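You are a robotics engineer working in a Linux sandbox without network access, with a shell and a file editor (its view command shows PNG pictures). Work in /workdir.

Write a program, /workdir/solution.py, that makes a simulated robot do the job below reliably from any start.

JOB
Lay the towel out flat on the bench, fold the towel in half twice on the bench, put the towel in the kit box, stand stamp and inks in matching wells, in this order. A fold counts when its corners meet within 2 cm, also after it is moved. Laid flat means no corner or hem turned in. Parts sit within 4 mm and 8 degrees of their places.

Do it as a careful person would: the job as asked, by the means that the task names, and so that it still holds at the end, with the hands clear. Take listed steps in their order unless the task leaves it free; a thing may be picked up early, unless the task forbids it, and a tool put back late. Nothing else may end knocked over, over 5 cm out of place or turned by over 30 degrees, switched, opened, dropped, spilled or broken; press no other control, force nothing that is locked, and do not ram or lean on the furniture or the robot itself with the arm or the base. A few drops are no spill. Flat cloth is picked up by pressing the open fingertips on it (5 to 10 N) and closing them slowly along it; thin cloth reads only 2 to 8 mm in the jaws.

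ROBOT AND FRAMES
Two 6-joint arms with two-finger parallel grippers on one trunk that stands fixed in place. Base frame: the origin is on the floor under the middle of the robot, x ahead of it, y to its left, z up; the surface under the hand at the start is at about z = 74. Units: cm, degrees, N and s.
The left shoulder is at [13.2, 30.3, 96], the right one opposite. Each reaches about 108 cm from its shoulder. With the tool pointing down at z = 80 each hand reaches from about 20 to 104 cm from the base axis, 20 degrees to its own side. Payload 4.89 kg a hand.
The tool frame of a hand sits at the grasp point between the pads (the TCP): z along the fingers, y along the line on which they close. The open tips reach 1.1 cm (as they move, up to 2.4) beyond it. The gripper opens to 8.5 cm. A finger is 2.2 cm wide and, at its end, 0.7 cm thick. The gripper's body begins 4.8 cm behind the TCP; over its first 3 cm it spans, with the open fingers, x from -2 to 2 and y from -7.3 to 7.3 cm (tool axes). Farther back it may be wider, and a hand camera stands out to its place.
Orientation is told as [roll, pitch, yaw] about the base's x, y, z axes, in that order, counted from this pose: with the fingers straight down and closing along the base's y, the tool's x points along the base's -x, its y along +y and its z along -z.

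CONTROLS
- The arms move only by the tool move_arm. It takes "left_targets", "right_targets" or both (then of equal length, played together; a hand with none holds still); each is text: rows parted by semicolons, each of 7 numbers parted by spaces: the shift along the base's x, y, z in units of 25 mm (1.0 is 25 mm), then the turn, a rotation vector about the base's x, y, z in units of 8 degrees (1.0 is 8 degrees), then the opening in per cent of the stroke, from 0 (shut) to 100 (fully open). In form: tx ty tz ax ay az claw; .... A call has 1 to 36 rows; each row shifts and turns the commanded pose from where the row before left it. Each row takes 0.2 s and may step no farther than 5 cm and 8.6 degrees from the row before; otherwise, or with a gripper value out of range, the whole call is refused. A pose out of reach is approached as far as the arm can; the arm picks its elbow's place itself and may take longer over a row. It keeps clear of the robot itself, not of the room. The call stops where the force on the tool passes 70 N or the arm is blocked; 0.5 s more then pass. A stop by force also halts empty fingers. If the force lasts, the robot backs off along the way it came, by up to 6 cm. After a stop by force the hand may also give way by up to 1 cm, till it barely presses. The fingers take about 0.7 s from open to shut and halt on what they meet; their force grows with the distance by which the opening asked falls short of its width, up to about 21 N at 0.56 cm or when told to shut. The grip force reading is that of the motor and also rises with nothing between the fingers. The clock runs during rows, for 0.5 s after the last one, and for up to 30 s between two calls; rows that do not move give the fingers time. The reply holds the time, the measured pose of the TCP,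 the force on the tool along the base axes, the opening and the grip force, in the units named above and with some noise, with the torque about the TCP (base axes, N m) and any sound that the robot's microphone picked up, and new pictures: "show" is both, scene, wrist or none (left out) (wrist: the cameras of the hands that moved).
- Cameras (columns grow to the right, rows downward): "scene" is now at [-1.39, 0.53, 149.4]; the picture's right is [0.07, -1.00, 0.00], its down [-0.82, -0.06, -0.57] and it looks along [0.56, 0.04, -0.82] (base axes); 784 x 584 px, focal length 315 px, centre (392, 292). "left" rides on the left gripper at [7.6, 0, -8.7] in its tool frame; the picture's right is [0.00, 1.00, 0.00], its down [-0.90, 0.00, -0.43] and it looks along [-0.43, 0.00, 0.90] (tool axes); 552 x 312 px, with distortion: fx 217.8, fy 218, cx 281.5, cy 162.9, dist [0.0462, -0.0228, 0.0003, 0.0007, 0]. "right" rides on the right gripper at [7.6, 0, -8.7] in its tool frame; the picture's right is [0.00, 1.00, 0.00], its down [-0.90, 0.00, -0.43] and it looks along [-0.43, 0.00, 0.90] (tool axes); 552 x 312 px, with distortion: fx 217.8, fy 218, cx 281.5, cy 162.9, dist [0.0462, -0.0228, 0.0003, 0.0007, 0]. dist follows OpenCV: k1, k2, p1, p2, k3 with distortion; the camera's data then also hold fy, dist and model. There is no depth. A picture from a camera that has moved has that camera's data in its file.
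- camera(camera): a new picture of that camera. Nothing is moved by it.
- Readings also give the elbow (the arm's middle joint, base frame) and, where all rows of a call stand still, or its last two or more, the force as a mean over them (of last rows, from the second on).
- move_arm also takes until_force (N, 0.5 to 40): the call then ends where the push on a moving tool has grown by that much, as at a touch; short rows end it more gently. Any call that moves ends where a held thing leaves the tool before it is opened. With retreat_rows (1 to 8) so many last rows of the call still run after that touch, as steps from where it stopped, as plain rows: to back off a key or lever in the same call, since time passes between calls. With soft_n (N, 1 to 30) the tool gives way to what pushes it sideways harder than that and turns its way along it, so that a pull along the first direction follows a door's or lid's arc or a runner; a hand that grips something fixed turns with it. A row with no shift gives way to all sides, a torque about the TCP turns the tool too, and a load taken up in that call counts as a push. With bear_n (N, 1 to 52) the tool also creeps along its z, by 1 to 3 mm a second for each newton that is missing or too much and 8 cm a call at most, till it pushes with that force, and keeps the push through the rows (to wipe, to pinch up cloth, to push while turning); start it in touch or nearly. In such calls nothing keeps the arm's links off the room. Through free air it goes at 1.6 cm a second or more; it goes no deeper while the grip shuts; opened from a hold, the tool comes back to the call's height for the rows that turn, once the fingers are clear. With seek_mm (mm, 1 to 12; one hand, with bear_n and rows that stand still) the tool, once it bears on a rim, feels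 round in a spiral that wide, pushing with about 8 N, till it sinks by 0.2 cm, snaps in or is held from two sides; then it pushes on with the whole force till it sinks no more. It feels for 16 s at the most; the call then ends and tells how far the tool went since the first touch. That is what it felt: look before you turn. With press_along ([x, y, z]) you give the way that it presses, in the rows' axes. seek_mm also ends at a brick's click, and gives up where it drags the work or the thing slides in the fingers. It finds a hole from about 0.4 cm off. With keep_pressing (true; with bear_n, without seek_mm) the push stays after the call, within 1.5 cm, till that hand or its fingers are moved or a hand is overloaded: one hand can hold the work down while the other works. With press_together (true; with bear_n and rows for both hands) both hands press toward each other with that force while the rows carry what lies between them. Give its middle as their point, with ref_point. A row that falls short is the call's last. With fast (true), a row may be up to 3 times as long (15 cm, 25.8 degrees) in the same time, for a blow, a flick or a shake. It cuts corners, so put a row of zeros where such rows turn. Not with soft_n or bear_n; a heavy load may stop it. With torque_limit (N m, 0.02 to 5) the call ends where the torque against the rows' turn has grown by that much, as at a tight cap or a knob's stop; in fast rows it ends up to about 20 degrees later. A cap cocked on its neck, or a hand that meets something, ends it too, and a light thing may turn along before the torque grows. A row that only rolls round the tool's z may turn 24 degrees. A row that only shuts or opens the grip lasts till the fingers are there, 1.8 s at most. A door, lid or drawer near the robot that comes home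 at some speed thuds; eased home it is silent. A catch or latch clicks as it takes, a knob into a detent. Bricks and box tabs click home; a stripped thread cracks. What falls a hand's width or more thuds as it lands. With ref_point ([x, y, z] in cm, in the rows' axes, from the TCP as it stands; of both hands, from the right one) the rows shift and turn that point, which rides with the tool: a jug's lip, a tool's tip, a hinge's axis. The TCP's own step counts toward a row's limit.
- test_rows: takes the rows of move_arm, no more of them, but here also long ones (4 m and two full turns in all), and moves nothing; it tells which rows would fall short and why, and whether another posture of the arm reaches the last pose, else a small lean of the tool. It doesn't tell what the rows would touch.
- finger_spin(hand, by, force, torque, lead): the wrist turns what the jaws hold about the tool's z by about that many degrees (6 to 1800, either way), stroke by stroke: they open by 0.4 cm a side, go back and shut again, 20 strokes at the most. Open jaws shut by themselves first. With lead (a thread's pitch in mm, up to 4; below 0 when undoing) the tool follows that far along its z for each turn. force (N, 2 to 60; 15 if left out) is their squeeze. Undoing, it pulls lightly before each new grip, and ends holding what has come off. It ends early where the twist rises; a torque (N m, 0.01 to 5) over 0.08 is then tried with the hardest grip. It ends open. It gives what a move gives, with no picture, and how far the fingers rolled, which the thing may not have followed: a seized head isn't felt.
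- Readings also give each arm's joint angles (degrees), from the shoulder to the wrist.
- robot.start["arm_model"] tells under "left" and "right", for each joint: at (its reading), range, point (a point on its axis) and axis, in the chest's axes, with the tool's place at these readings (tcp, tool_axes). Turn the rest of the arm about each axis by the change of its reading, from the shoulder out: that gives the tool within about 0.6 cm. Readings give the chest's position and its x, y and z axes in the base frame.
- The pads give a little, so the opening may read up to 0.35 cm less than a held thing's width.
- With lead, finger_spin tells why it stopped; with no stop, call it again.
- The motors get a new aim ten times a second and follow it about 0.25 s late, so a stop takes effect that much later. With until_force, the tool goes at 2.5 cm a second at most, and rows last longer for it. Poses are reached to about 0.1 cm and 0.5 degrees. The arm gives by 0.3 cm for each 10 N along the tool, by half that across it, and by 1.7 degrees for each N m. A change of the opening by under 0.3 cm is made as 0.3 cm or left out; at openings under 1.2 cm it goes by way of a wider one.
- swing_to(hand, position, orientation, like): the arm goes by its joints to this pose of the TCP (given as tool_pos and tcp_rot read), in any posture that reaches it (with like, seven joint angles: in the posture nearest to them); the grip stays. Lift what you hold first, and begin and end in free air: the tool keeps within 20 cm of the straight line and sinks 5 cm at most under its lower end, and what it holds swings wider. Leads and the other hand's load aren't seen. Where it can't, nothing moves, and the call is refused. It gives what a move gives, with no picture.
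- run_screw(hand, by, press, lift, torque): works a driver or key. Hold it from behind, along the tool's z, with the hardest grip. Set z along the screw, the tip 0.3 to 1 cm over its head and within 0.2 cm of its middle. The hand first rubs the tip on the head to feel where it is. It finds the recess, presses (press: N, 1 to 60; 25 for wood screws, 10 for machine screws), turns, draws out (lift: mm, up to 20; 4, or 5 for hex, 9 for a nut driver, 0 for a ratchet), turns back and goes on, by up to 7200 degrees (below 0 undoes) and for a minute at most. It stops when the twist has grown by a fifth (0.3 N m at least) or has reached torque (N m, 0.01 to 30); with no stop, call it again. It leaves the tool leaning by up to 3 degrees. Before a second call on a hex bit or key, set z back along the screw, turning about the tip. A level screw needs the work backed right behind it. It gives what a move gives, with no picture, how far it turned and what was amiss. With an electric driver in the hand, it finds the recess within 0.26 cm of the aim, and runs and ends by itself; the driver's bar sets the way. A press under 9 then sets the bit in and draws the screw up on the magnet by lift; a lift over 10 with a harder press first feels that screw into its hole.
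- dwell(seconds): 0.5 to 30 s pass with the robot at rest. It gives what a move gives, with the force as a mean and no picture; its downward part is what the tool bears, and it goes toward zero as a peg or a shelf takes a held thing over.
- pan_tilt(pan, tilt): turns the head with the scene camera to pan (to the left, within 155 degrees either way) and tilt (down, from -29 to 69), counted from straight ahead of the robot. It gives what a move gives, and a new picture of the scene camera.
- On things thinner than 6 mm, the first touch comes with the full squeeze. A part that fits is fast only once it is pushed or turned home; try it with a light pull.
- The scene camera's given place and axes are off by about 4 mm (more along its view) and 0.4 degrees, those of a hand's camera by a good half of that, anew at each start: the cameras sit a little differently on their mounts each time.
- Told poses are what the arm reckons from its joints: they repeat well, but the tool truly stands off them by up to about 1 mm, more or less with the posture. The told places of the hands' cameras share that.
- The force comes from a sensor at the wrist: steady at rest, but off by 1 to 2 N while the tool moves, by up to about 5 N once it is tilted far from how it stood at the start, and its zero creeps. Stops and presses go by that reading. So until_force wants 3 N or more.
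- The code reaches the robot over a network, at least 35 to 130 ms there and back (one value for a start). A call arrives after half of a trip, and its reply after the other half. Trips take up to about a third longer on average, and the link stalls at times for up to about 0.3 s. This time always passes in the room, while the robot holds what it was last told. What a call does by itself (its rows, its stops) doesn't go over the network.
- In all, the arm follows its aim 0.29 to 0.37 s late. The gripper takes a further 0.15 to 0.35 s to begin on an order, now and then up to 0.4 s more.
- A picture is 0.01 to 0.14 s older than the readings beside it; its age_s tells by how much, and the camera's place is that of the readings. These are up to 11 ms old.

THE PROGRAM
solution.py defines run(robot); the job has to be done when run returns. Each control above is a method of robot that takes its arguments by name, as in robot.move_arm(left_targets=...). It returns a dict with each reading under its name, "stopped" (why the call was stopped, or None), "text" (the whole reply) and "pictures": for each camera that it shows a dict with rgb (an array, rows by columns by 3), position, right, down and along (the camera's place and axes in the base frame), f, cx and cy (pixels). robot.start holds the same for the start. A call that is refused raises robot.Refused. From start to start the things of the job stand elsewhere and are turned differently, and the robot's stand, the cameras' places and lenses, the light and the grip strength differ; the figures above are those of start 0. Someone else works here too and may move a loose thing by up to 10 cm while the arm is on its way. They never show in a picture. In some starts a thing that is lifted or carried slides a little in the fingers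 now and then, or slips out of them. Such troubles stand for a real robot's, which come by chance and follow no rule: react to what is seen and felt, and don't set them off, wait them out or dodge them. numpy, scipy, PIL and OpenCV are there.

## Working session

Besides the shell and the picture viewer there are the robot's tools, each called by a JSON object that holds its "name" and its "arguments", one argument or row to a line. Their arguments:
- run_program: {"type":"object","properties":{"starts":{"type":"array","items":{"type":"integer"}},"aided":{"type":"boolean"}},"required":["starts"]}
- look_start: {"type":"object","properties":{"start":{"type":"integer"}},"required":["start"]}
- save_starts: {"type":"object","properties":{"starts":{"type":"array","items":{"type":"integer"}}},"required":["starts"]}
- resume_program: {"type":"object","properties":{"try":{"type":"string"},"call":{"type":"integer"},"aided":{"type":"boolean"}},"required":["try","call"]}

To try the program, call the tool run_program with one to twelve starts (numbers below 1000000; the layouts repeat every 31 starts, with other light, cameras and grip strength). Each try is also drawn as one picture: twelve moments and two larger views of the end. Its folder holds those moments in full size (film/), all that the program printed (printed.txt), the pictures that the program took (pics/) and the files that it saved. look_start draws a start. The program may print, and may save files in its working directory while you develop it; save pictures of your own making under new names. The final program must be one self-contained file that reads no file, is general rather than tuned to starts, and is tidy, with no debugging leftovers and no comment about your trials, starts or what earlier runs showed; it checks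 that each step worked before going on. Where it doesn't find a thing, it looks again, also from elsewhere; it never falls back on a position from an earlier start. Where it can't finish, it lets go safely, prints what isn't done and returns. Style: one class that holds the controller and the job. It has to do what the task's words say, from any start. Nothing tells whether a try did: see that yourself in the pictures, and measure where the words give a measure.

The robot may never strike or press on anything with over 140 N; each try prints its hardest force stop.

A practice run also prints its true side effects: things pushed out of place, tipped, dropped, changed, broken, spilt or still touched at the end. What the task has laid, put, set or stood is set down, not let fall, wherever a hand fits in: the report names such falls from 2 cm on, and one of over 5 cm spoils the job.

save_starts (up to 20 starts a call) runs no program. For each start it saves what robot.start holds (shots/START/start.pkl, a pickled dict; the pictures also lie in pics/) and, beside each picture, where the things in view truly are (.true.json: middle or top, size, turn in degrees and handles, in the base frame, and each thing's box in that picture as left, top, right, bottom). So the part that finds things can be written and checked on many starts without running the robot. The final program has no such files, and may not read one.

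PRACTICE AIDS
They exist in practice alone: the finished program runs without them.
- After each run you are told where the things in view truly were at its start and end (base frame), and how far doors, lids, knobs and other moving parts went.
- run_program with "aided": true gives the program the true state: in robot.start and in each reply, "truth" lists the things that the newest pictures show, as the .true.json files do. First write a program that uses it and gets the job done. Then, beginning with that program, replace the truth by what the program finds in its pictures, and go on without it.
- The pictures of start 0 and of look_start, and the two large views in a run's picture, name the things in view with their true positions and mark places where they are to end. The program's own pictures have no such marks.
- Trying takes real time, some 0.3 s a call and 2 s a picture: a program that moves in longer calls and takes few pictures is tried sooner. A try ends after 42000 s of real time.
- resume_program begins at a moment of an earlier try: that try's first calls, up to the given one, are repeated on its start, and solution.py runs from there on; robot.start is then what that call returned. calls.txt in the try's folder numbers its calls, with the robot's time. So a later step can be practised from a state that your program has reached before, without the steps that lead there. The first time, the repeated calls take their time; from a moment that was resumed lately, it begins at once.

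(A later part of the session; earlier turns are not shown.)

View /workdir/tmp/a.png

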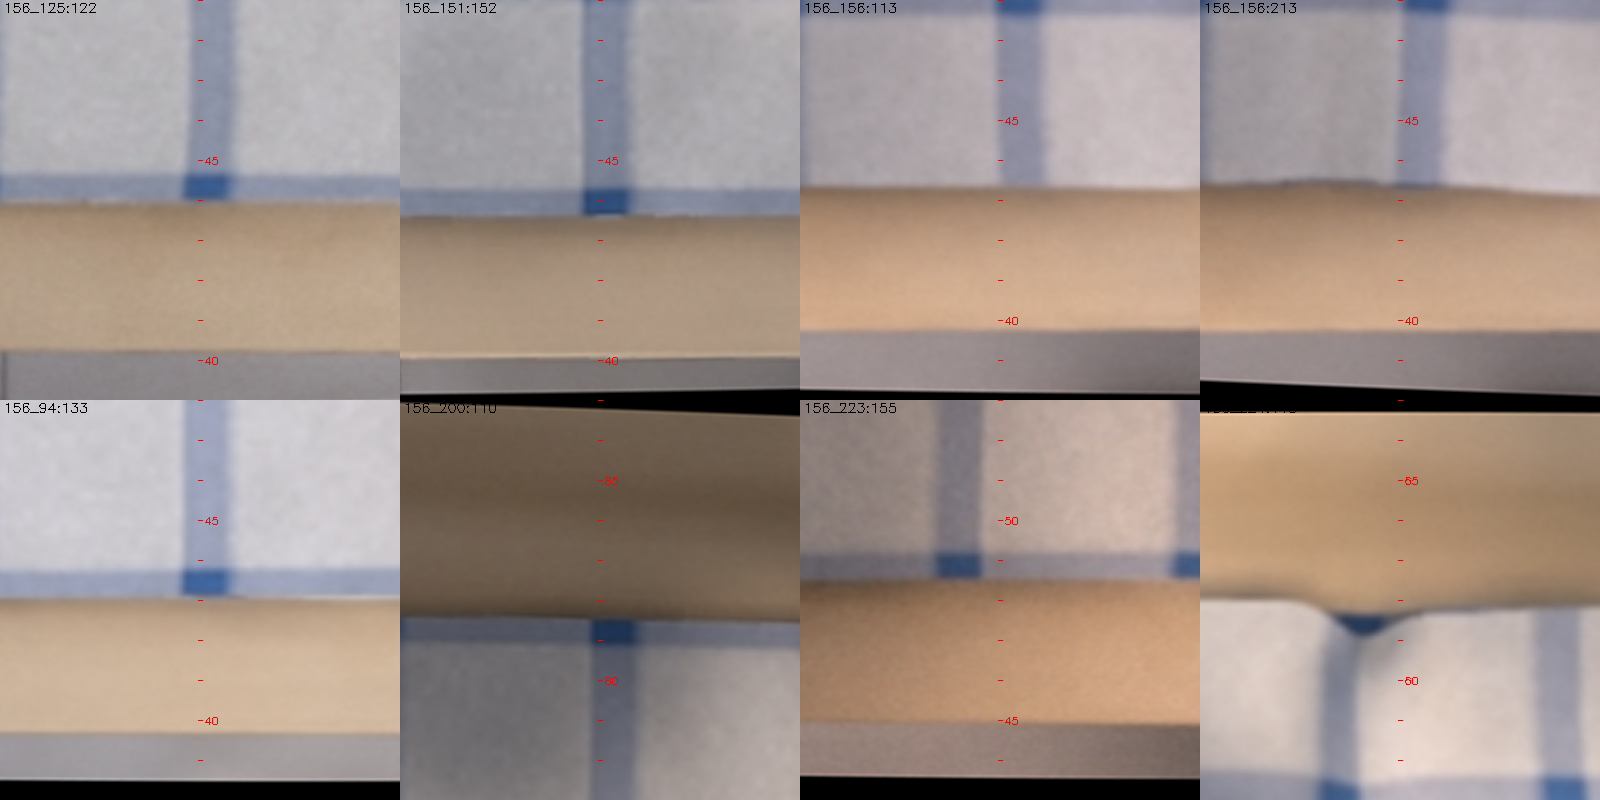

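```bash
cd /workdir; cat > tmp/mine.py <<'E'
import sys,re,glob,numpy as np; sys.path.insert(0,'dev')
from t5 import recs
from scipy.spatial.transform import Rotation
R=[]
for d in sorted(glob.glob('runs/1[0-4]*_start*')):
    try: L=open(d+'/log.txt').read(); S={s[0]:s for s in recs(d)}
    except Exception: continue
    F=lambda n,h:Rotation.from_euler('xyz',S[n][2][h+'_tcp_rot'],degrees=True).apply([0,0,-1])
    P=lambda n,h:np.array(S[n][2][h+'_tool_pos'])+2.4*F(n,h); W=lambda n,h:S[n][2][h+'_grip_width']
    for m in re.finditer(r'^(\d+) t\S+ r\S+ \S*stroke',L,re.M):
        n=int(m[1])
        if n not in S or 'towel' not in S[n-1][3]: continue
        K=np.array(S[n-1][3]['towel']['own_corners']); N=np.linalg.norm
        if N(K[0]-K[3])>2.2 or N(K[1]-K[2])>2.2 or N(K[0]-K[1])<38: continue
        al=(K[0]+K[3]-K[1]-K[2])[:2]; al/=N(al); inn=np.array([-al[1],al[0]]); inn*=np.sign((np.array(S[n][3]['towel']['centre'])-K.mean(0))[:2]@inn)
        for h in('left','right'):
            q=(P(n,h)-K.mean(0))[:2]
            if W(n-1,h)>1.2>W(n,h) and q@inn<6 and abs(q@al)<2:
                e=n
                while e+1 in S and W(e+1,h)<1.2: e+=1
                z=max(P(k,h)[2] for k in range(n,e+1))
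                if z<90 or e+2 not in S: continue
                k=np.array(S[e+2][3]['towel']['own_corners'])[:,:2]; w=[W(i,h) for i in range(n,e+1)]; up=next(i for i in range(n,e+1) if P(i,h)[2]>76)
                R.append((round(W(n-1,h)),round(q@inn,1),'%s o%.1f in%.1f l%d %d>%d>%d g%.1f'%(d[5:8],W(n-1,h),q@inn,np.degrees(F(n,h)[:2]@inn),100*w[0],100*W(up,h),100*w[-1],N(k[:,None]-k,axis=2).max())))
print('; '.join(r[2] for r in sorted(R)))
E
timeout 200 python3 tmp/mine.py
```

```text
145 o3.0 in1.4 l6 23>23>23 g7.3; 145 o3.0 in1.6 l7 24>24>24 g3.0; 147 o4.3 in0.4 l13 65>65>87 g10.4; 142 o4.0 in0.8 l14 32>28>23 g12.8; 142 o4.0 in0.8 l20 24>24>24 g13.4; 142 o4.0 in0.8 l20 43>41>41 g1.2; 142 o4.0 in0.9 l20 60>28>24 g2.9; 135 o4.0 in2.8 l2 21>21>21 g14.0; 141 o4.6 in-0.6 l14 47>36>32 g2.3; 140 o4.6 in-0.1 l13 20>20>20 g13.9; 141 o4.6 in-0.1 l20 32>32>28 g1.7; 140 o4.6 in0.2 l0 44>44>40 g0.5; 140 o4.6 in0.2 l0 52>24>24 g15.0; 143 o4.6 in0.3 l20 36>36>33 g1.6; 140 o4.6 in0.4 l0 59>56>35 g3.3; 140 o4.6 in0.4 l7 24>24>24 g11.1; 140 o4.6 in0.4 l7 48>23>23 g9.7; 142 o4.6 in0.4 l14 32>32>25 g2.6; 141 o4.6 in0.5 l20 76>40>36 g1.4; 142 o4.6 in0.5 l0 68>64>48 g3.4; 142 o4.6 in0.5 l20 44>24>24 g11.6; 142 o4.6 in0.6 l20 64>41>41 g1.0; 136 o4.6 in0.7 l7 65>36>36 g0.8; 137 o4.6 in0.7 l7 32>32>28 g24.5; 141 o4.6 in0.8 l20 43>43>41 g2.4; 142 o4.6 in0.8 l20 44>23>23 g9.5; 140 o4.6 in1.7 l14 81>39>39 g5.6; 141 o4.7 in2.1 l20 44>39>39 g2.2; 139 o4.6 in3.7 l6 44>44>44 g5.3; 147 o6.2 in0.7 l21 45>45>45 g2.5; 147 o6.2 in0.8 l20 72>65>60 g6.0; 144 o5.8 in1.2 l7 92>80>28 g20.9; 144 o6.1 in1.2 l6 59>56>59 g0.8; 144 o6.1 in1.3 l6 55>47>47 g2.3; 144 o6.1 in1.4 l0 48>44>44 g2.2; 144 o5.8 in1.5 l7 85>40>44 g3.1; 144 o6.1 in1.6 l7 48>36>36 g2.4; 144 o5.7 in2.6 l7 48>44>39 g3.6; 144 o6.5 in0.8 l7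 40>40>36 g2.6; 144 o6.5 in1.0 l6 84>36>36 g3.3; 144 o6.5 in1.1 l20 41>41>41 g3.2; 144 o6.5 in1.1 l7 60>32>32 g6.1; 104 o8.2 in1.2 l13 59>43>43 g3.4; 104 o8.2 in1.3 l13 48>44>44 g1.8; 104 o8.2 in1.4 l13 53>53>49 g2.3; 104 o8.2 in1.6 l14 67>41>41 g5.7; 104 o8.2 in1.6 l14 71>59>44 g4.3; 104 o8.2 in1.6 l14 83>50>50 g3.0; 104 o8.2 in1.7 l14 70>47>43 g1.8; 104 o8.2 in1.8 l13 61>47>47 g4.4; 102 o8.1 in2.1 l6 101>101>101 g10.0
```

```bash
cd /workdir; cat > dev/fl.py <<'E'
# compact story of the flattening: python3 dev/fl.py 156_217 ...
import sys,re,json
for a in sys.argv[1:]:
    o=[]; t=0
    for l in open('runs/%s_start%s/log.txt'%tuple(a.split('_'))):
        m=re.match(r'(\d+) t(\d+)',l)
        if m: t=m[2]; n=m[1]
        w=l.split()
        if not l.startswith('>>'): continue
        if w[1]=='CORN' and w[2]=='scan': o.append('[%s:'%w[3]+' '.join('c%d %.1f(z%.1f,%.1f)'%(i,c[3],c[2],(c[0]**2+c[1]**2)**.5) for i,c in enumerate(json.loads(w[4])) if c[3]>.75 or abs(c[0])+abs(c[1])>2)+']')
        elif w[1]=='SEEN' and int(w[4])<93: o.append('a'+w[4])
        elif w[1]=='SCOOP': o.append('i')
        elif w[1]=='spread' and w[2]!='FAILED': o.append('SPR%s@%s'%('f' if w[4]=='1' else 'n',t))
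        elif w[1]=='span': o.append('s'+w[2][:2])
        elif 'FAILED' in l: o.append('X(%s %s)'%(w[1],' '.join(w[5:])[-28:]))
        elif w[1] in('trail','slide','FLAT','ERR','put_down','BOXED'): o.append(w[1]+'@'+t)
    print(a,' '.join(o))
E
python3 dev/fl.py 156_217 156_187 156_97 156_182 156_201 155_217 155_182 155_224 155_97 155_94 155_223
```

```text
156_217 a20 trail@70 a36 s41 SPRn@119 [67:c0 0.8(z0.3,0.8) c1 1.7(z0.0,2.5) c2 0.7(z2.3,1.9) c3 4.1(z0.0,4.0)] i i i [87:c1 1.2(z0.0,2.2)] i [99:c1 1.3(z0.0,2.2) c3 0.8(z0.9,0.9)] i [112:c1 1.3(z0.0,2.2)] s41 i SPRf@281 ERR@302
156_187 a16 trail@45 a43 s42 SPRn@89 [53:c1 1.0(z0.0,1.0) c3 2.4(z0.0,4.4)] i [64:c3 2.3(z0.0,4.4)] i [74:c3 2.3(z0.0,4.4)] i [84:c3 2.3(z0.0,4.4)] s39 i SPRf@211 s46 i SPRf@276 [146:c3 2.5(z0.0,4.5)] i [156:c3 2.5(z0.0,4.7)] i [166:c3 2.4(z0.0,4.5)] s40 i SPRf@386 ERR@386
156_97 a18 trail@47 a39 s38 trail@104 SPRn@104 a41 X(spread he commanded pose is now the) put_down@148 a16 trail@212 a38 s44 SPRn@262 a84 s41 i SPRf@339 ERR@339
156_182 a21 trail@66 a39 s37 SPRn@118 [65:c1 3.2(z0.0,5.1)] i i [79:c1 3.1(z0.0,5.7)] i i [93:c0 0.1(z0.0,3.0) c2 0.8(z0.0,1.0)] s39 i SPRf@275 s40 i SPRf@339 ERR@339
156_201 a18 trail@46 a37 s57 X(spread he commanded pose is now the) put_down@100 a50 s51 SPRn@151 a57 s41 i SPRf@218 a50 s43 SPRn@274 a63 s44 SPRn@332 ERR@332
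155_217 a20 trail@54 a40 s57 SPRf@104 a54 s42 i SPRf@192 s41 i SPRf@256 ERR@272
155_182 a21 trail@46 a39 s43 i SPRf@127 a72 s42 i SPRf@214 a90 s43 i SPRf@280 ERR@280
155_224 a17 trail@46 a36 s57 SPRf@101 a30 trail@170 a38 s54 SPRn@223 a53 X(spread he towel is not where it was) put_down@240 a52 s44 i SPRf@310 ERR@310
155_97 a18 trail@47 a40 s52 SPRn@97 a50 s40 i SPRf@167 a86 s31 trail@230 SPRf@230 a34 s55 SPRn@285 ERR@285
155_94 a16 trail@44 a42 s40 SPRn@90 a88 s42 i SPRf@148 X(spread he towel is not where it was) put_down@169 slide@181 [94:c0 0.9(z1.0,1.3) c2 1.2(z0.2,1.3) c3 0.9(z0.9,0.8)] i i [109:c2 0.8(z0.0,0.7) c3 0.8(z0.8,0.6)] i i [123:c2 1.0(z0.8,1.1) c3 0.8(z1.0,0.8)] [132:c2 1.2(z0.8,1.2)] [141:c2 1.1(z0.8,1.1)] [150:c2 1.2(z0.8,1.1)] FLAT@299 a51 a26 a27 BOXED@504
155_223 a19 trail@45 a43 s41 i SPRf@108 a73 s41 i SPRf@175 [87:c2 1.4(z1.6,1.9) c3 0.8(z0.9,0.6)] i i [101:c2 1.2(z1.7,1.4)] i [111:c2 1.2(z1.7,1.4)] [120:c2 1.1(z1.7,1.4)] [129:c2 1.3(z1.7,1.5)] FLAT@268 a51 a26 a28 BOXED@474
```

```bash
cd /workdir; for r in 156_start187 156_start182 155_start217; do grep -A40 ">> spread" runs/$r/log.txt | grep -E "^>> (spread|SEEN|CORN find)" | grep -A2 ">> spread" | grep -v "^--\|spread" | cut -c4-150 | sed 's/  */ /g' | head -4; done; grep -E "^(12[0-9]|13[0-2]) " runs/155_start94/log.txt | cut -c1-60 | head -3;  ls runs/156_start187/v*.png | tr '\n' ' '; python3 - <<'E'
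import cv2,numpy as np,glob
fs=[f for f in sorted(glob.glob('runs/156_start187/v*.png'))][3:9]+sorted(glob.glob('runs/156_start182/v*.png'))[-2:]
cv2.imwrite('tmp/a.png',np.vstack([np.hstack([cv2.imread(f)[:360,:360] for f in fs[i:i+4]]) for i in (0,4)]))
E
```

```text
CORN find_towel 47 [[0.3,-0.5,0.1,0.5],[0.9,0.7,0.0,0.9],[-0.3,0.5,0.8,0.4],[3.6,2.4,0.0,2.2]]
SEEN 47 area 99 true 0.98 [34.9 46.9 33.5 47.3] [0.5 0.9 0.4 2.2] 1.6 Z [0.1 0. 0.8 0. ] [44.2 31.6 45.6 33.9]
CORN find_towel 111 [[0.5,0.1,0.9,0.7],[-0.1,1.5,0.9,0.2],[3.2,3.1,2.1,2.1],[0.6,-0.2,0.0,0.7]]
SEEN 111 area 93 true 0.92 [29.8 46.1 35. 47.9] [0.7 0.2 2.1 0.7] 1.7 Z [0.9 2.1 0. 0.9] [43.1 32. 47.2 27.8]
CORN find_towel 57 [[0.6,-0.2,0.0,0.6],[4.8,1.5,0.0,2.9],[-0.4,1.0,0.0,0.2],[0.2,0.8,0.1,1.0]]
SEEN 57 area 97 true 0.96 [34.6 45.7 33.7 47.5] [0.6 2.9 0.2 1. ] 2.1 Z [0. 0.1 0. 0. ] [47.5 33.3 40. 32.9]
CORN find_towel 132 [[2.3,5.5,1.4,5.4],[-7.1,4.8,0.5,0.4],[-0.9,1.7,0.0,1.3],[0.7,0.3,1.0,0.4]]
SEEN 132 area 93 true 0.91 [32.9 39.9 33.4 52.5] [5.4 0.4 1.3 0.4] 6.8 Z [0.5 0. 1. 1.4] [45.4 34. 46.2 27.9]
SEEN 52 area 54 true 0.54 [29.2 64.8 29.7 19.7] [0.1 4.3 3. 0.2] 5.6 Z [0.2 1. 0.9 0.9] [37.8 33.1 43.6 32.6]
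CORN find_towel 88 [[1.2,0.3,0.0,1.4],[0.3,-1.1,0.0,0.2],[-1.9,-0.3,0.6,0.8],[-0.0,1.3,1.0,0.9]]
SEEN 88 area 93 true 0.93 [34.8 43.5 31.7 47.3] [1.4 0.2 0.8 0.9] 1.4 Z [0. 1. 0.6 0. ] [46.9 32.3 43.5 34.6]
CORN find_towel 114 [[-0.2,0.1,0.2,0.2],[0.1,-0.3,0.8,0.1],[-0.2,-0.4,0.0,0.1],[0.1,0.3,0.1,0.5]]
120 t255 r628 lay_flat/smooth_out/scan right 
121 t258 r630 smooth_out/scan/travel  l[81.5,33.4,87.9,-90.1
122 t258 r630 lay_flat/smooth_out/scan left 
runs/156_start187/v011.png runs/156_start187/v025.png runs/156_start187/v047.png runs/156_start187/v053.png runs/156_start187/v064.png runs/156_start187/v074.png runs/156_start187/v084.png runs/156_start187/v111.png runs/156_start187/v140.png runs/156_start187/v146.png runs/156_start187/v156.png runs/156_start187/v166.png 
```

View /workdir/tmp/a.png

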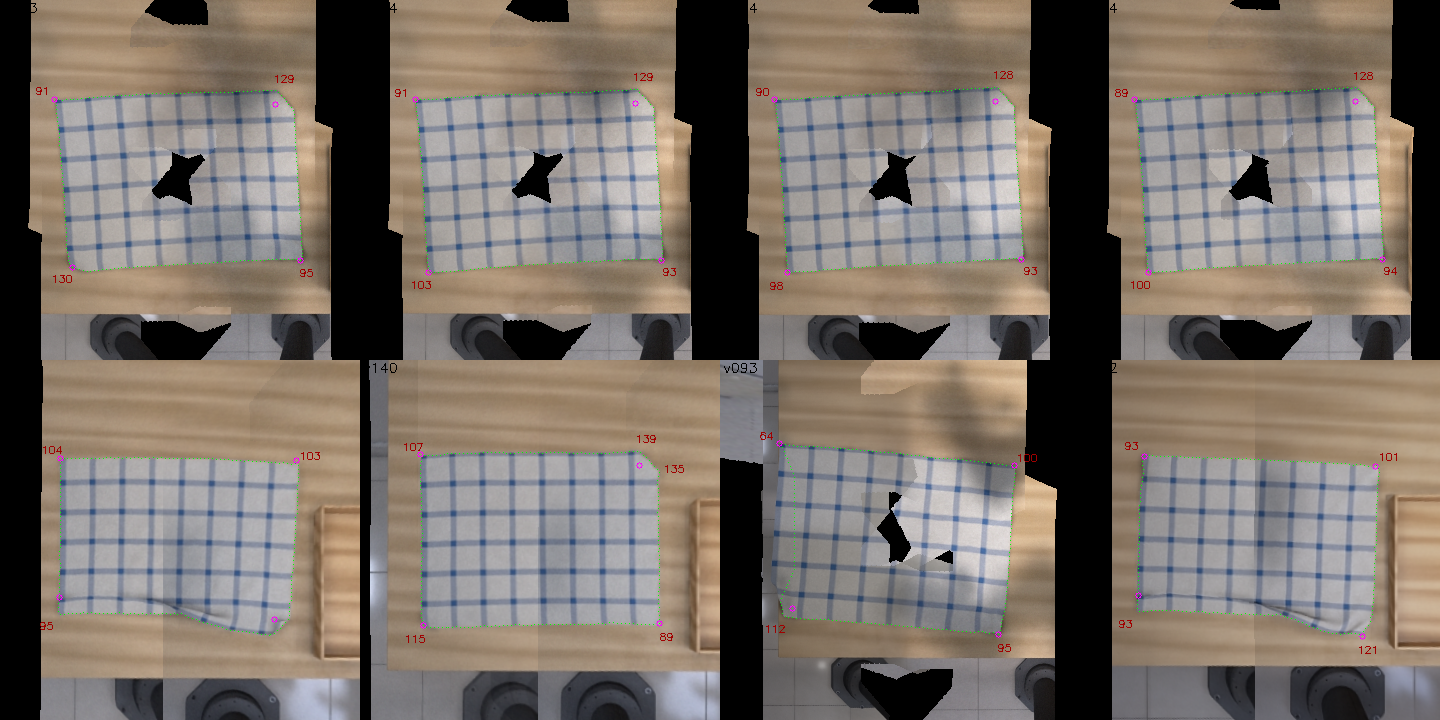

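```bash
cd /workdir; python3 - <<'E'
import re,glob,collections,sys,pickle,numpy as np
T=collections.defaultdict(lambda:[0,0,0])
for f in glob.glob('runs/156_*/log.txt'):
    t=r=0
    for l in open(f):
        m=re.match(r'\d+ t(\d+) r(\d+) (\S*)',l)
        if m: k='/'.join(m[3].split('/')[-2:]); T[k][0]+=int(m[1])-t; T[k][1]+=int(m[2])-r; T[k][2]+=1; t,r=int(m[1]),int(m[2])
tot=sum(v[1] for v in T.values())
print('; '.join('%s %d%% n%d %.1f/%.0f'%(k,100*v[1]/tot,v[2],v[0]/v[2],v[1]/v[2]) for k,v in sorted(T.items(),key=lambda kv:-kv[1][1])[:16]))
sys.path.insert(0,'dev')
from off import *
j=job(6); R=collections.defaultdict(list)
for f in sorted(glob.glob('runs/1[45]*/shape*.pkl')):
    s=pickle.load(open(f,'rb'))
    if not s['truth']: continue
    K=np.array(s['truth']['own_corners'])[:,:2]; sh=SimpleNamespace(outline=s['outline'],centre=s['outline'].mean(0)); b=j.box_round(sh)
    if not b: continue
    g=np.linalg.norm(K-K[::-1],axis=1).max() if s['tag']=='f1' else np.linalg.norm(K[:,None]-K,axis=2).max()
    L=47.3 if s['tag']=='f1' else 23.65; d=np.sort(b.sides)-[17.2,17.2,L,L]
    if g<5 and (s['tag']!='f1' or g>1.5 or int(f[5:8])>=155 and max(abs(d).max(),b.missing.max(),b.stray)>.9): R[s['tag']].append((round(g,1),'%.1f: w%+.1f%+.1f l%+.1f%+.1f m%.1f s%.1f'%(g,*d,b.missing.max(),b.stray)+'*'*(int(f[5:8])>=155)))
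for k,v in R.items(): print(k,' | '.join(x[1] for x in sorted(v)[:34]).replace('0.','.'))
E
```

```text
pinch_ridge/stroke 10% n31 8.8/41; spread/carry 7% n58 4.3/16; pinch/stroke 6% n52 3.5/14; trail/carry 5% n28 7.1/25; touch_down/settle 5% n137 2.5/5; fold_across/take_strip 4% n44 0.6/11; pick_up/play 3% n35 3.0/12; draw_down/carry 3% n15 6.1/28; fly/carry 3% n17 5.9/23; pinch/lift 2% n52 1.7/6; spread/tauten 2% n30 3.2/11; pinch_ridge/settle 2% n62 2.4/5; iron_at/stroke 2% n35 3.4/9; fling/play 2% n28 3.0/10; dab/play 2% n49 2.0/6; fling/carry 2% n28 2.7/9Traceback (most recent call last):
  File "<stdin>", line 18, in <module>
KeyError: 'tag'
```

```bash
cd /workdir; cat > dev/cal.py <<'E'
import re,glob,collections,sys,pickle,numpy as np
sys.path.insert(0,'dev')
from off import *
j=job(6); R=collections.defaultdict(list)
for f in sorted(glob.glob('runs/%s/shape*.pkl'%sys.argv[1])):
    s=pickle.load(open(f,'rb'))
    if not s.get('truth') or 'tag' not in s: continue
    K=np.array(s['truth']['own_corners'])[:,:2]; sh=SimpleNamespace(outline=s['outline'],centre=s['outline'].mean(0)); b=j.box_round(sh)
    if not b: continue
    g=np.linalg.norm(K-K[::-1],axis=1).max() if s['tag']=='f1' else np.linalg.norm(K[:,None]-K,axis=2).max()
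    L=47.3 if s['tag']=='f1' else 23.65; d=np.sort(b.sides)-[17.2,17.2,L,L]
    if g<4 and (s['tag']!='f1' or g>1.5 or int(f[5:8])>=155 and max(abs(d).max(),b.missing.max(),b.stray)>1.1): R[s['tag']].append((round(g,1),'%.1f: w%+.1f%+.1f l%+.1f%+.1f m%.1f s%.1f'%(g,*d,b.missing.max(),b.stray)+'*'*(int(f[5:8])>=155)))
for k,v in R.items(): print(k,' | '.join(x[1] for x in sorted(v)[:22]).replace('0.','.'))
E
python3 dev/cal.py '1[45]*'; sed -n '1,60p' src/70_parts.py; grep -n -A22 "def survey" src/30_survey.py; cat dev/x.py | cut -c1-200
```

```text
f2 .5: w-.0+.4 l+.5+.7 m.3 s.5 | .7: w+.1+.3 l+.5+.6 m.5 s.4* | .8: w+.0+.3 l+.4+.4 m.5 s.5 | .8: w+.1+1.0 l+.4+.5 m.8 s.6* | .8: w+.5+.6 l+.0+.4 m1.3 s.9 | .9: w+.1+.8 l+.5+.7 m.5 s.4* | 1.0: w+.1+.7 l+.5+.8 m.6 s.4 | 1.0: w+.3+1.0 l+.9+1.0 m.6 s.5* | 1.1: w+.3+1.5 l+.8+.9 m1.1 s.8* | 1.2: w+.1+.4 l+.2+.2 m.3 s.3 | 1.3: w+.1+.4 l+.4+.6 m.4 s.2* | 1.4: w-.2+.6 l+.4+.6 m.8 s.6 | 1.5: w+.3+.4 l+.6+.7 m.4 s.4* | 1.5: w+.3+.4 l-.5+.7 m.4 s.6 | 1.5: w+.4+.6 l+.6+.6 m.5 s.4* | 1.6: w+.4+1.1 l+.8+1.2 m1.0 s.8 | 1.7: w+.3+.5 l+.5+1.6 m1.2 s.8 | 1.9: w-.4+1.5 l+.4+.6 m1.5 s1.1* | 2.2: w+.3+1.3 l+.3+1.3 m1.4 s1.0 | 2.2: w+.4+.8 l+.5+.5 m1.0 s.7 | 2.2: w-.2+1.2 l+.2+.4 m1.0 s.8 | 2.3: w-.1+.9 l+.9+1.0 m.7 s.5
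bx .7: w+.3+.8 l+.8+1.2 m.6 s.5* | .7: w+.3+1.4 l-.1+.5 m.6 s.6 | .8: w+.4+1.0 l+.7+.9 m.5 s.4* | .9: w+.3+.5 l+.7+.9 m.3 s.4* | 1.0: w+.6+1.4 l+1.1+1.3 m.8 s.6* | 1.6: w+.5+.8 l+.8+.9 m.5 s.7 | 1.8: w+.6+1.8 l+.3+.9 m1.0 s.8 | 2.1: w+.0+1.6 l-.2+1.0 m1.5 s1.0 | 2.3: w+.1+.8 l-.4+2.1 m1.3 s1.1 | 2.3: w+.1+1.9 l+.9+1.2 m1.4 s1.1* | 2.3: w+.4+1.4 l+.3+1.6 m1.4 s1.1 | 2.4: w+.7+.9 l-.3+2.3 m1.9 s1.3 | 2.5: w+.2+2.1 l+.3+1.2 m1.1 s.9 | 2.5: w-.2+2.7 l-1.2+1.6 m1.0 s.8 | 2.6: w+1.0+1.3 l+.6+1.4 m1.0 s.7 | 2.7: w-.0+2.0 l-.5+1.0 m1.0 s.9 | 2.8: w+.9+1.1 l-.6+2.0 m.8 s.9 | 2.9: w+.4+2.0 l+.9+1.8 m1.6 s1.2 | 3.0: w+.1+3.1 l+1.1+1.2 m1.9 s1.4* | 3.0: w+.3+1.8 l+.5+.8 m1.9 s1.6 | 3.0: w+.4+.8 l+.4+1.8 m1.7 s1.3 | 3.1: w+.5+1.4 l+.9+2.2 m2.1 s1.7
f1 .6: w-.0+.1 l-2.5+.5 m1.2 s1.4* | .7: w-.3+.2 l-1.7+.2 m.8 s1.1* | 1.2: w-.1+.2 l-2.5-.4 m1.0 s1.0* | 1.2: w-.2+.5 l-3.7-1.5 m1.1 s.9* | 1.3: w-.2+.3 l-2.4-.7 m.9 s1.0* | 1.3: w-.3+.7 l-4.0-1.2 m1.4 s1.3* | 1.6: w+.0+.3 l+.8+1.2 m1.7 s1.1 | 1.6: w-1.4+.1 l+.2+.3 m.4 s1.2 | 1.6: w-1.5-1.2 l+.3+.6 m.3 s.3 | 1.7: w-.1+.0 l+.3+.6 m.8 s.5 | 1.8: w-.0+.0 l+.1+.2 m.6 s.4 | 1.8: w-.1+.0 l+.5+.7 m.6 s.6 | 1.9: w+.0+.0 l-.1+.1 m.4 s.3 | 1.9: w-.0+.1 l+.4+.4 m.5 s.3 | 1.9: w-.1+.1 l+.3+.6 m.6 s.4 | 2.0: w-.3+.3 l+.6+1.0 m1.2 s1.0* | 2.1: w+.1+.3 l-.3+.3 m.9 s.7 | 2.2: w+.1+.2 l+.4+.4 m.8 s.6 | 2.2: w+.1+.5 l-.6+.2 m1.4 s.9 | 2.2: w-.0+.3 l+.2+.5 m.9 s1.1 | 2.6: w+.2+.3 l+.4+1.1 m1.1 s.9 | 2.7: w+.1+.3 l+.5+2.0 m2.1 s1.6
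    # ------------------------------------------------------------------ stamp and inks

    def view_from(self, point, height, yaw):
        """A picture by the right hand, with its camera straight above a point."""
        pose = self.at(point + 7.6 * self.toward(yaw), BENCH_Z + height, yaw)
        self.travel({"right": pose}, over=BENCH_Z + min(height, 12))
        return self.picture("right")

    def edge_slopes(self, picture, grid):
        """Softly normalised brightness gradients on a level plane, away from the pots."""
        rgb, valid = self.sample(picture, grid.points)
        inked = np.max([self.ink_strength(rgb, ink) for ink in INKS], axis=0) > 0
        usable = ndimage.binary_erosion(valid & ~self.tidied(inked, 10), iterations=3)
        light = cv2.GaussianBlur(np.log(rgb.sum(axis=2) + 30), (0, 0), 0.08 / grid.cell)
        slopes = np.dstack(np.gradient(light, grid.cell)) * usable[..., None]
        return slopes / (np.linalg.norm(slopes, axis=2, keepdims=True) + 0.15)

    def stamp_in(self, pictures, near, half):
        """Middle and yaw of the stamp: where block, knob and green dot fit in all pictures."""
        cell, yaws = 0.1, np.arange(-45, 45, 3)
        dot, block, knob = (self.grid_around(near, half, cell, TRAY_Z + height)
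                            for height in (1.5, BLOCK_HEIGHT, STAMP_HEIGHT - 0.9))

        def beside(layer, by):
            shift = np.float32([[1, 0, -by[1] / cell], [0, 1, -by[0] / cell]])
            return cv2.warpAffine(np.float32(layer), shift, layer.shape[::-1])

        def square_fit(slopes, yaw):
            sides = []
            for out in (self.toward(yaw), self.toward(yaw + 90)):
                end = np.round(17 * self.leftward(out)[::-1]).astype(int)
                line = cv2.line(np.zeros((41, 41), np.float32), 20 - end, 20 + end, 1)
                edge = np.sqrt(abs(cv2.filter2D(slopes @ out, -1, line / line.sum())))
                sides += [beside(edge, sign * STAMP_SIDE / 2 * out) for sign in (-1, 1)]
            return np.mean(sides, axis=0) ** 2

        fit, green = 0.0, 0.0
        for picture in pictures:
            slopes = self.edge_slopes(picture, knob)
            fit += np.mean([beside(abs(slopes @ out) - abs(slopes @ self.leftward(out)),
                                   KNOB_RADIUS * out)
                            for out in map(self.toward, range(0, 360, 15))], axis=0)
            slopes = self.edge_slopes(picture, block)
            fit = fit + np.array([square_fit(slopes, yaw) for yaw in yaws])
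            rgb, valid = self.sample(picture, dot.points)
            mask = valid & (self.ink_strength(cv2.blur(rgb, (3, 3)), "green") > -0.15)
            pots = cv2.dilate(np.uint8(self.tidied(mask, 13)), self.disc(12)) > 0
            green = np.maximum(green, cv2.blur(np.float32(mask & ~pots), (9, 9)))
        fit = fit / len(pictures) + 0.3 * np.array(
            [np.max([beside(green, STAMP_SIDE / 2 * self.toward(yaw + turn))
                     for turn in (0, 90, 180, 270)], axis=0) for yaw in yaws])
        fit[:, self.depth_in_box(block.points) > -1] = 0
        best = np.unravel_index(fit.argmax(), fit.shape)
        return (block.points[best[1:]][:2], yaws[best[0]], fit[best])

    def find_stamp(self):
        near = self.parts["stamp"]
        for height, half in ((10, 9), (16, 16), (10, 9)):
            pictures = [self.view_from(near + aside, height, 90.0)
                        for aside in ((6, -9), (-6, -9), (0, -1))]
3:    def survey(self):
4-        self.bench = self.map_room()
5-        self.towel_near = self.bench.towel
6-        self.find_kit(self.bench.kit)
7-        self.box_home = self.box.centre
8-        self.mark_obstacles()
9-        self.site = self.choose_site()
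10-
11-    def map_room(self):
12-        """Map the bench with all cameras, from more places until it shows the towel and the kit."""
13-        pictures = {camera: [self.picture(camera)] for camera in (*HANDS, "scene")}
14-        for ahead, spread, pan in ((60.0, 0.0, 25.0), (66.0, 12.0, -25.0), (52.0, -8.0, 50.0)):
15-            places = {hand: (ahead, self.robot.start[hand + "_tool_pos"][1] + 6) for hand in HANDS}
16-            places["left"] += np.array([0, spread])
17-            self.travel({hand: self.at(places[hand], BENCH_Z + 42, -70 * SIDE[hand])
18-                         for hand in HANDS}, opening=STROKE)
19-            reply = self.call("pan_tilt", pan=pan, tilt=48.0)
20-            pictures["scene"].append(self.prepared("scene", reply["pictures"]["scene"]))
21-            for hand in HANDS:
22-                pictures[hand].append(self.picture(hand))
23-                self.calibrate(hand, pictures[hand])
24-            bench = self.map_bench(sum(pictures.values(), []))
25-            if bench.towel is not None and bench.kit is not None:
AGAIN=400
@guarded
def run(j):
    j.survey(); log('>> @site',j.site.centre,j.site.angle)
    try:
        while j.state['time']<AGAIN:
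            j.phase=''; shape=j.lay_flat(); log('>> FLAT',j.n,'%d'%j.state['time'])
            try: folds(j,shape)
            except RuntimeError as e:
                log('>> ERR',j.n,str(e)[:100]); j.phase=''; j.put_down()
    except Late: log('>> ERR late')
    for name in('stamp',*INKS):
        n=j.n
        try: j.seat(name); j.done.append(name); r='ok'
        except RuntimeError as e: r=str(e)[:80]
        t=[v for k,v in j.truth.items() if name in k][0]; b=j.truth['kit box']; d=np.subtract(t['centre'],b['centre'])[:2]; u=j.toward(b['yaw']+90)
        log('>> PART',name,n,j.n,'%d'%j.state['time'],r,'off %.2f %.2f'%(d@u-dict(stamp=11,red=5.2,yellow=-.2,green=-5.5,blue=-10.9)[name],d@j.leftward(u)+10.87),t['centre'][2],t['tilt'],round(j.wrap(
class Late(Exception): pass
def _limited(self,*a):
    if self.state['time']>(800 if self.phase else 620): raise Late()
around('find_towel',_limited)
Dev.limit=1100
```

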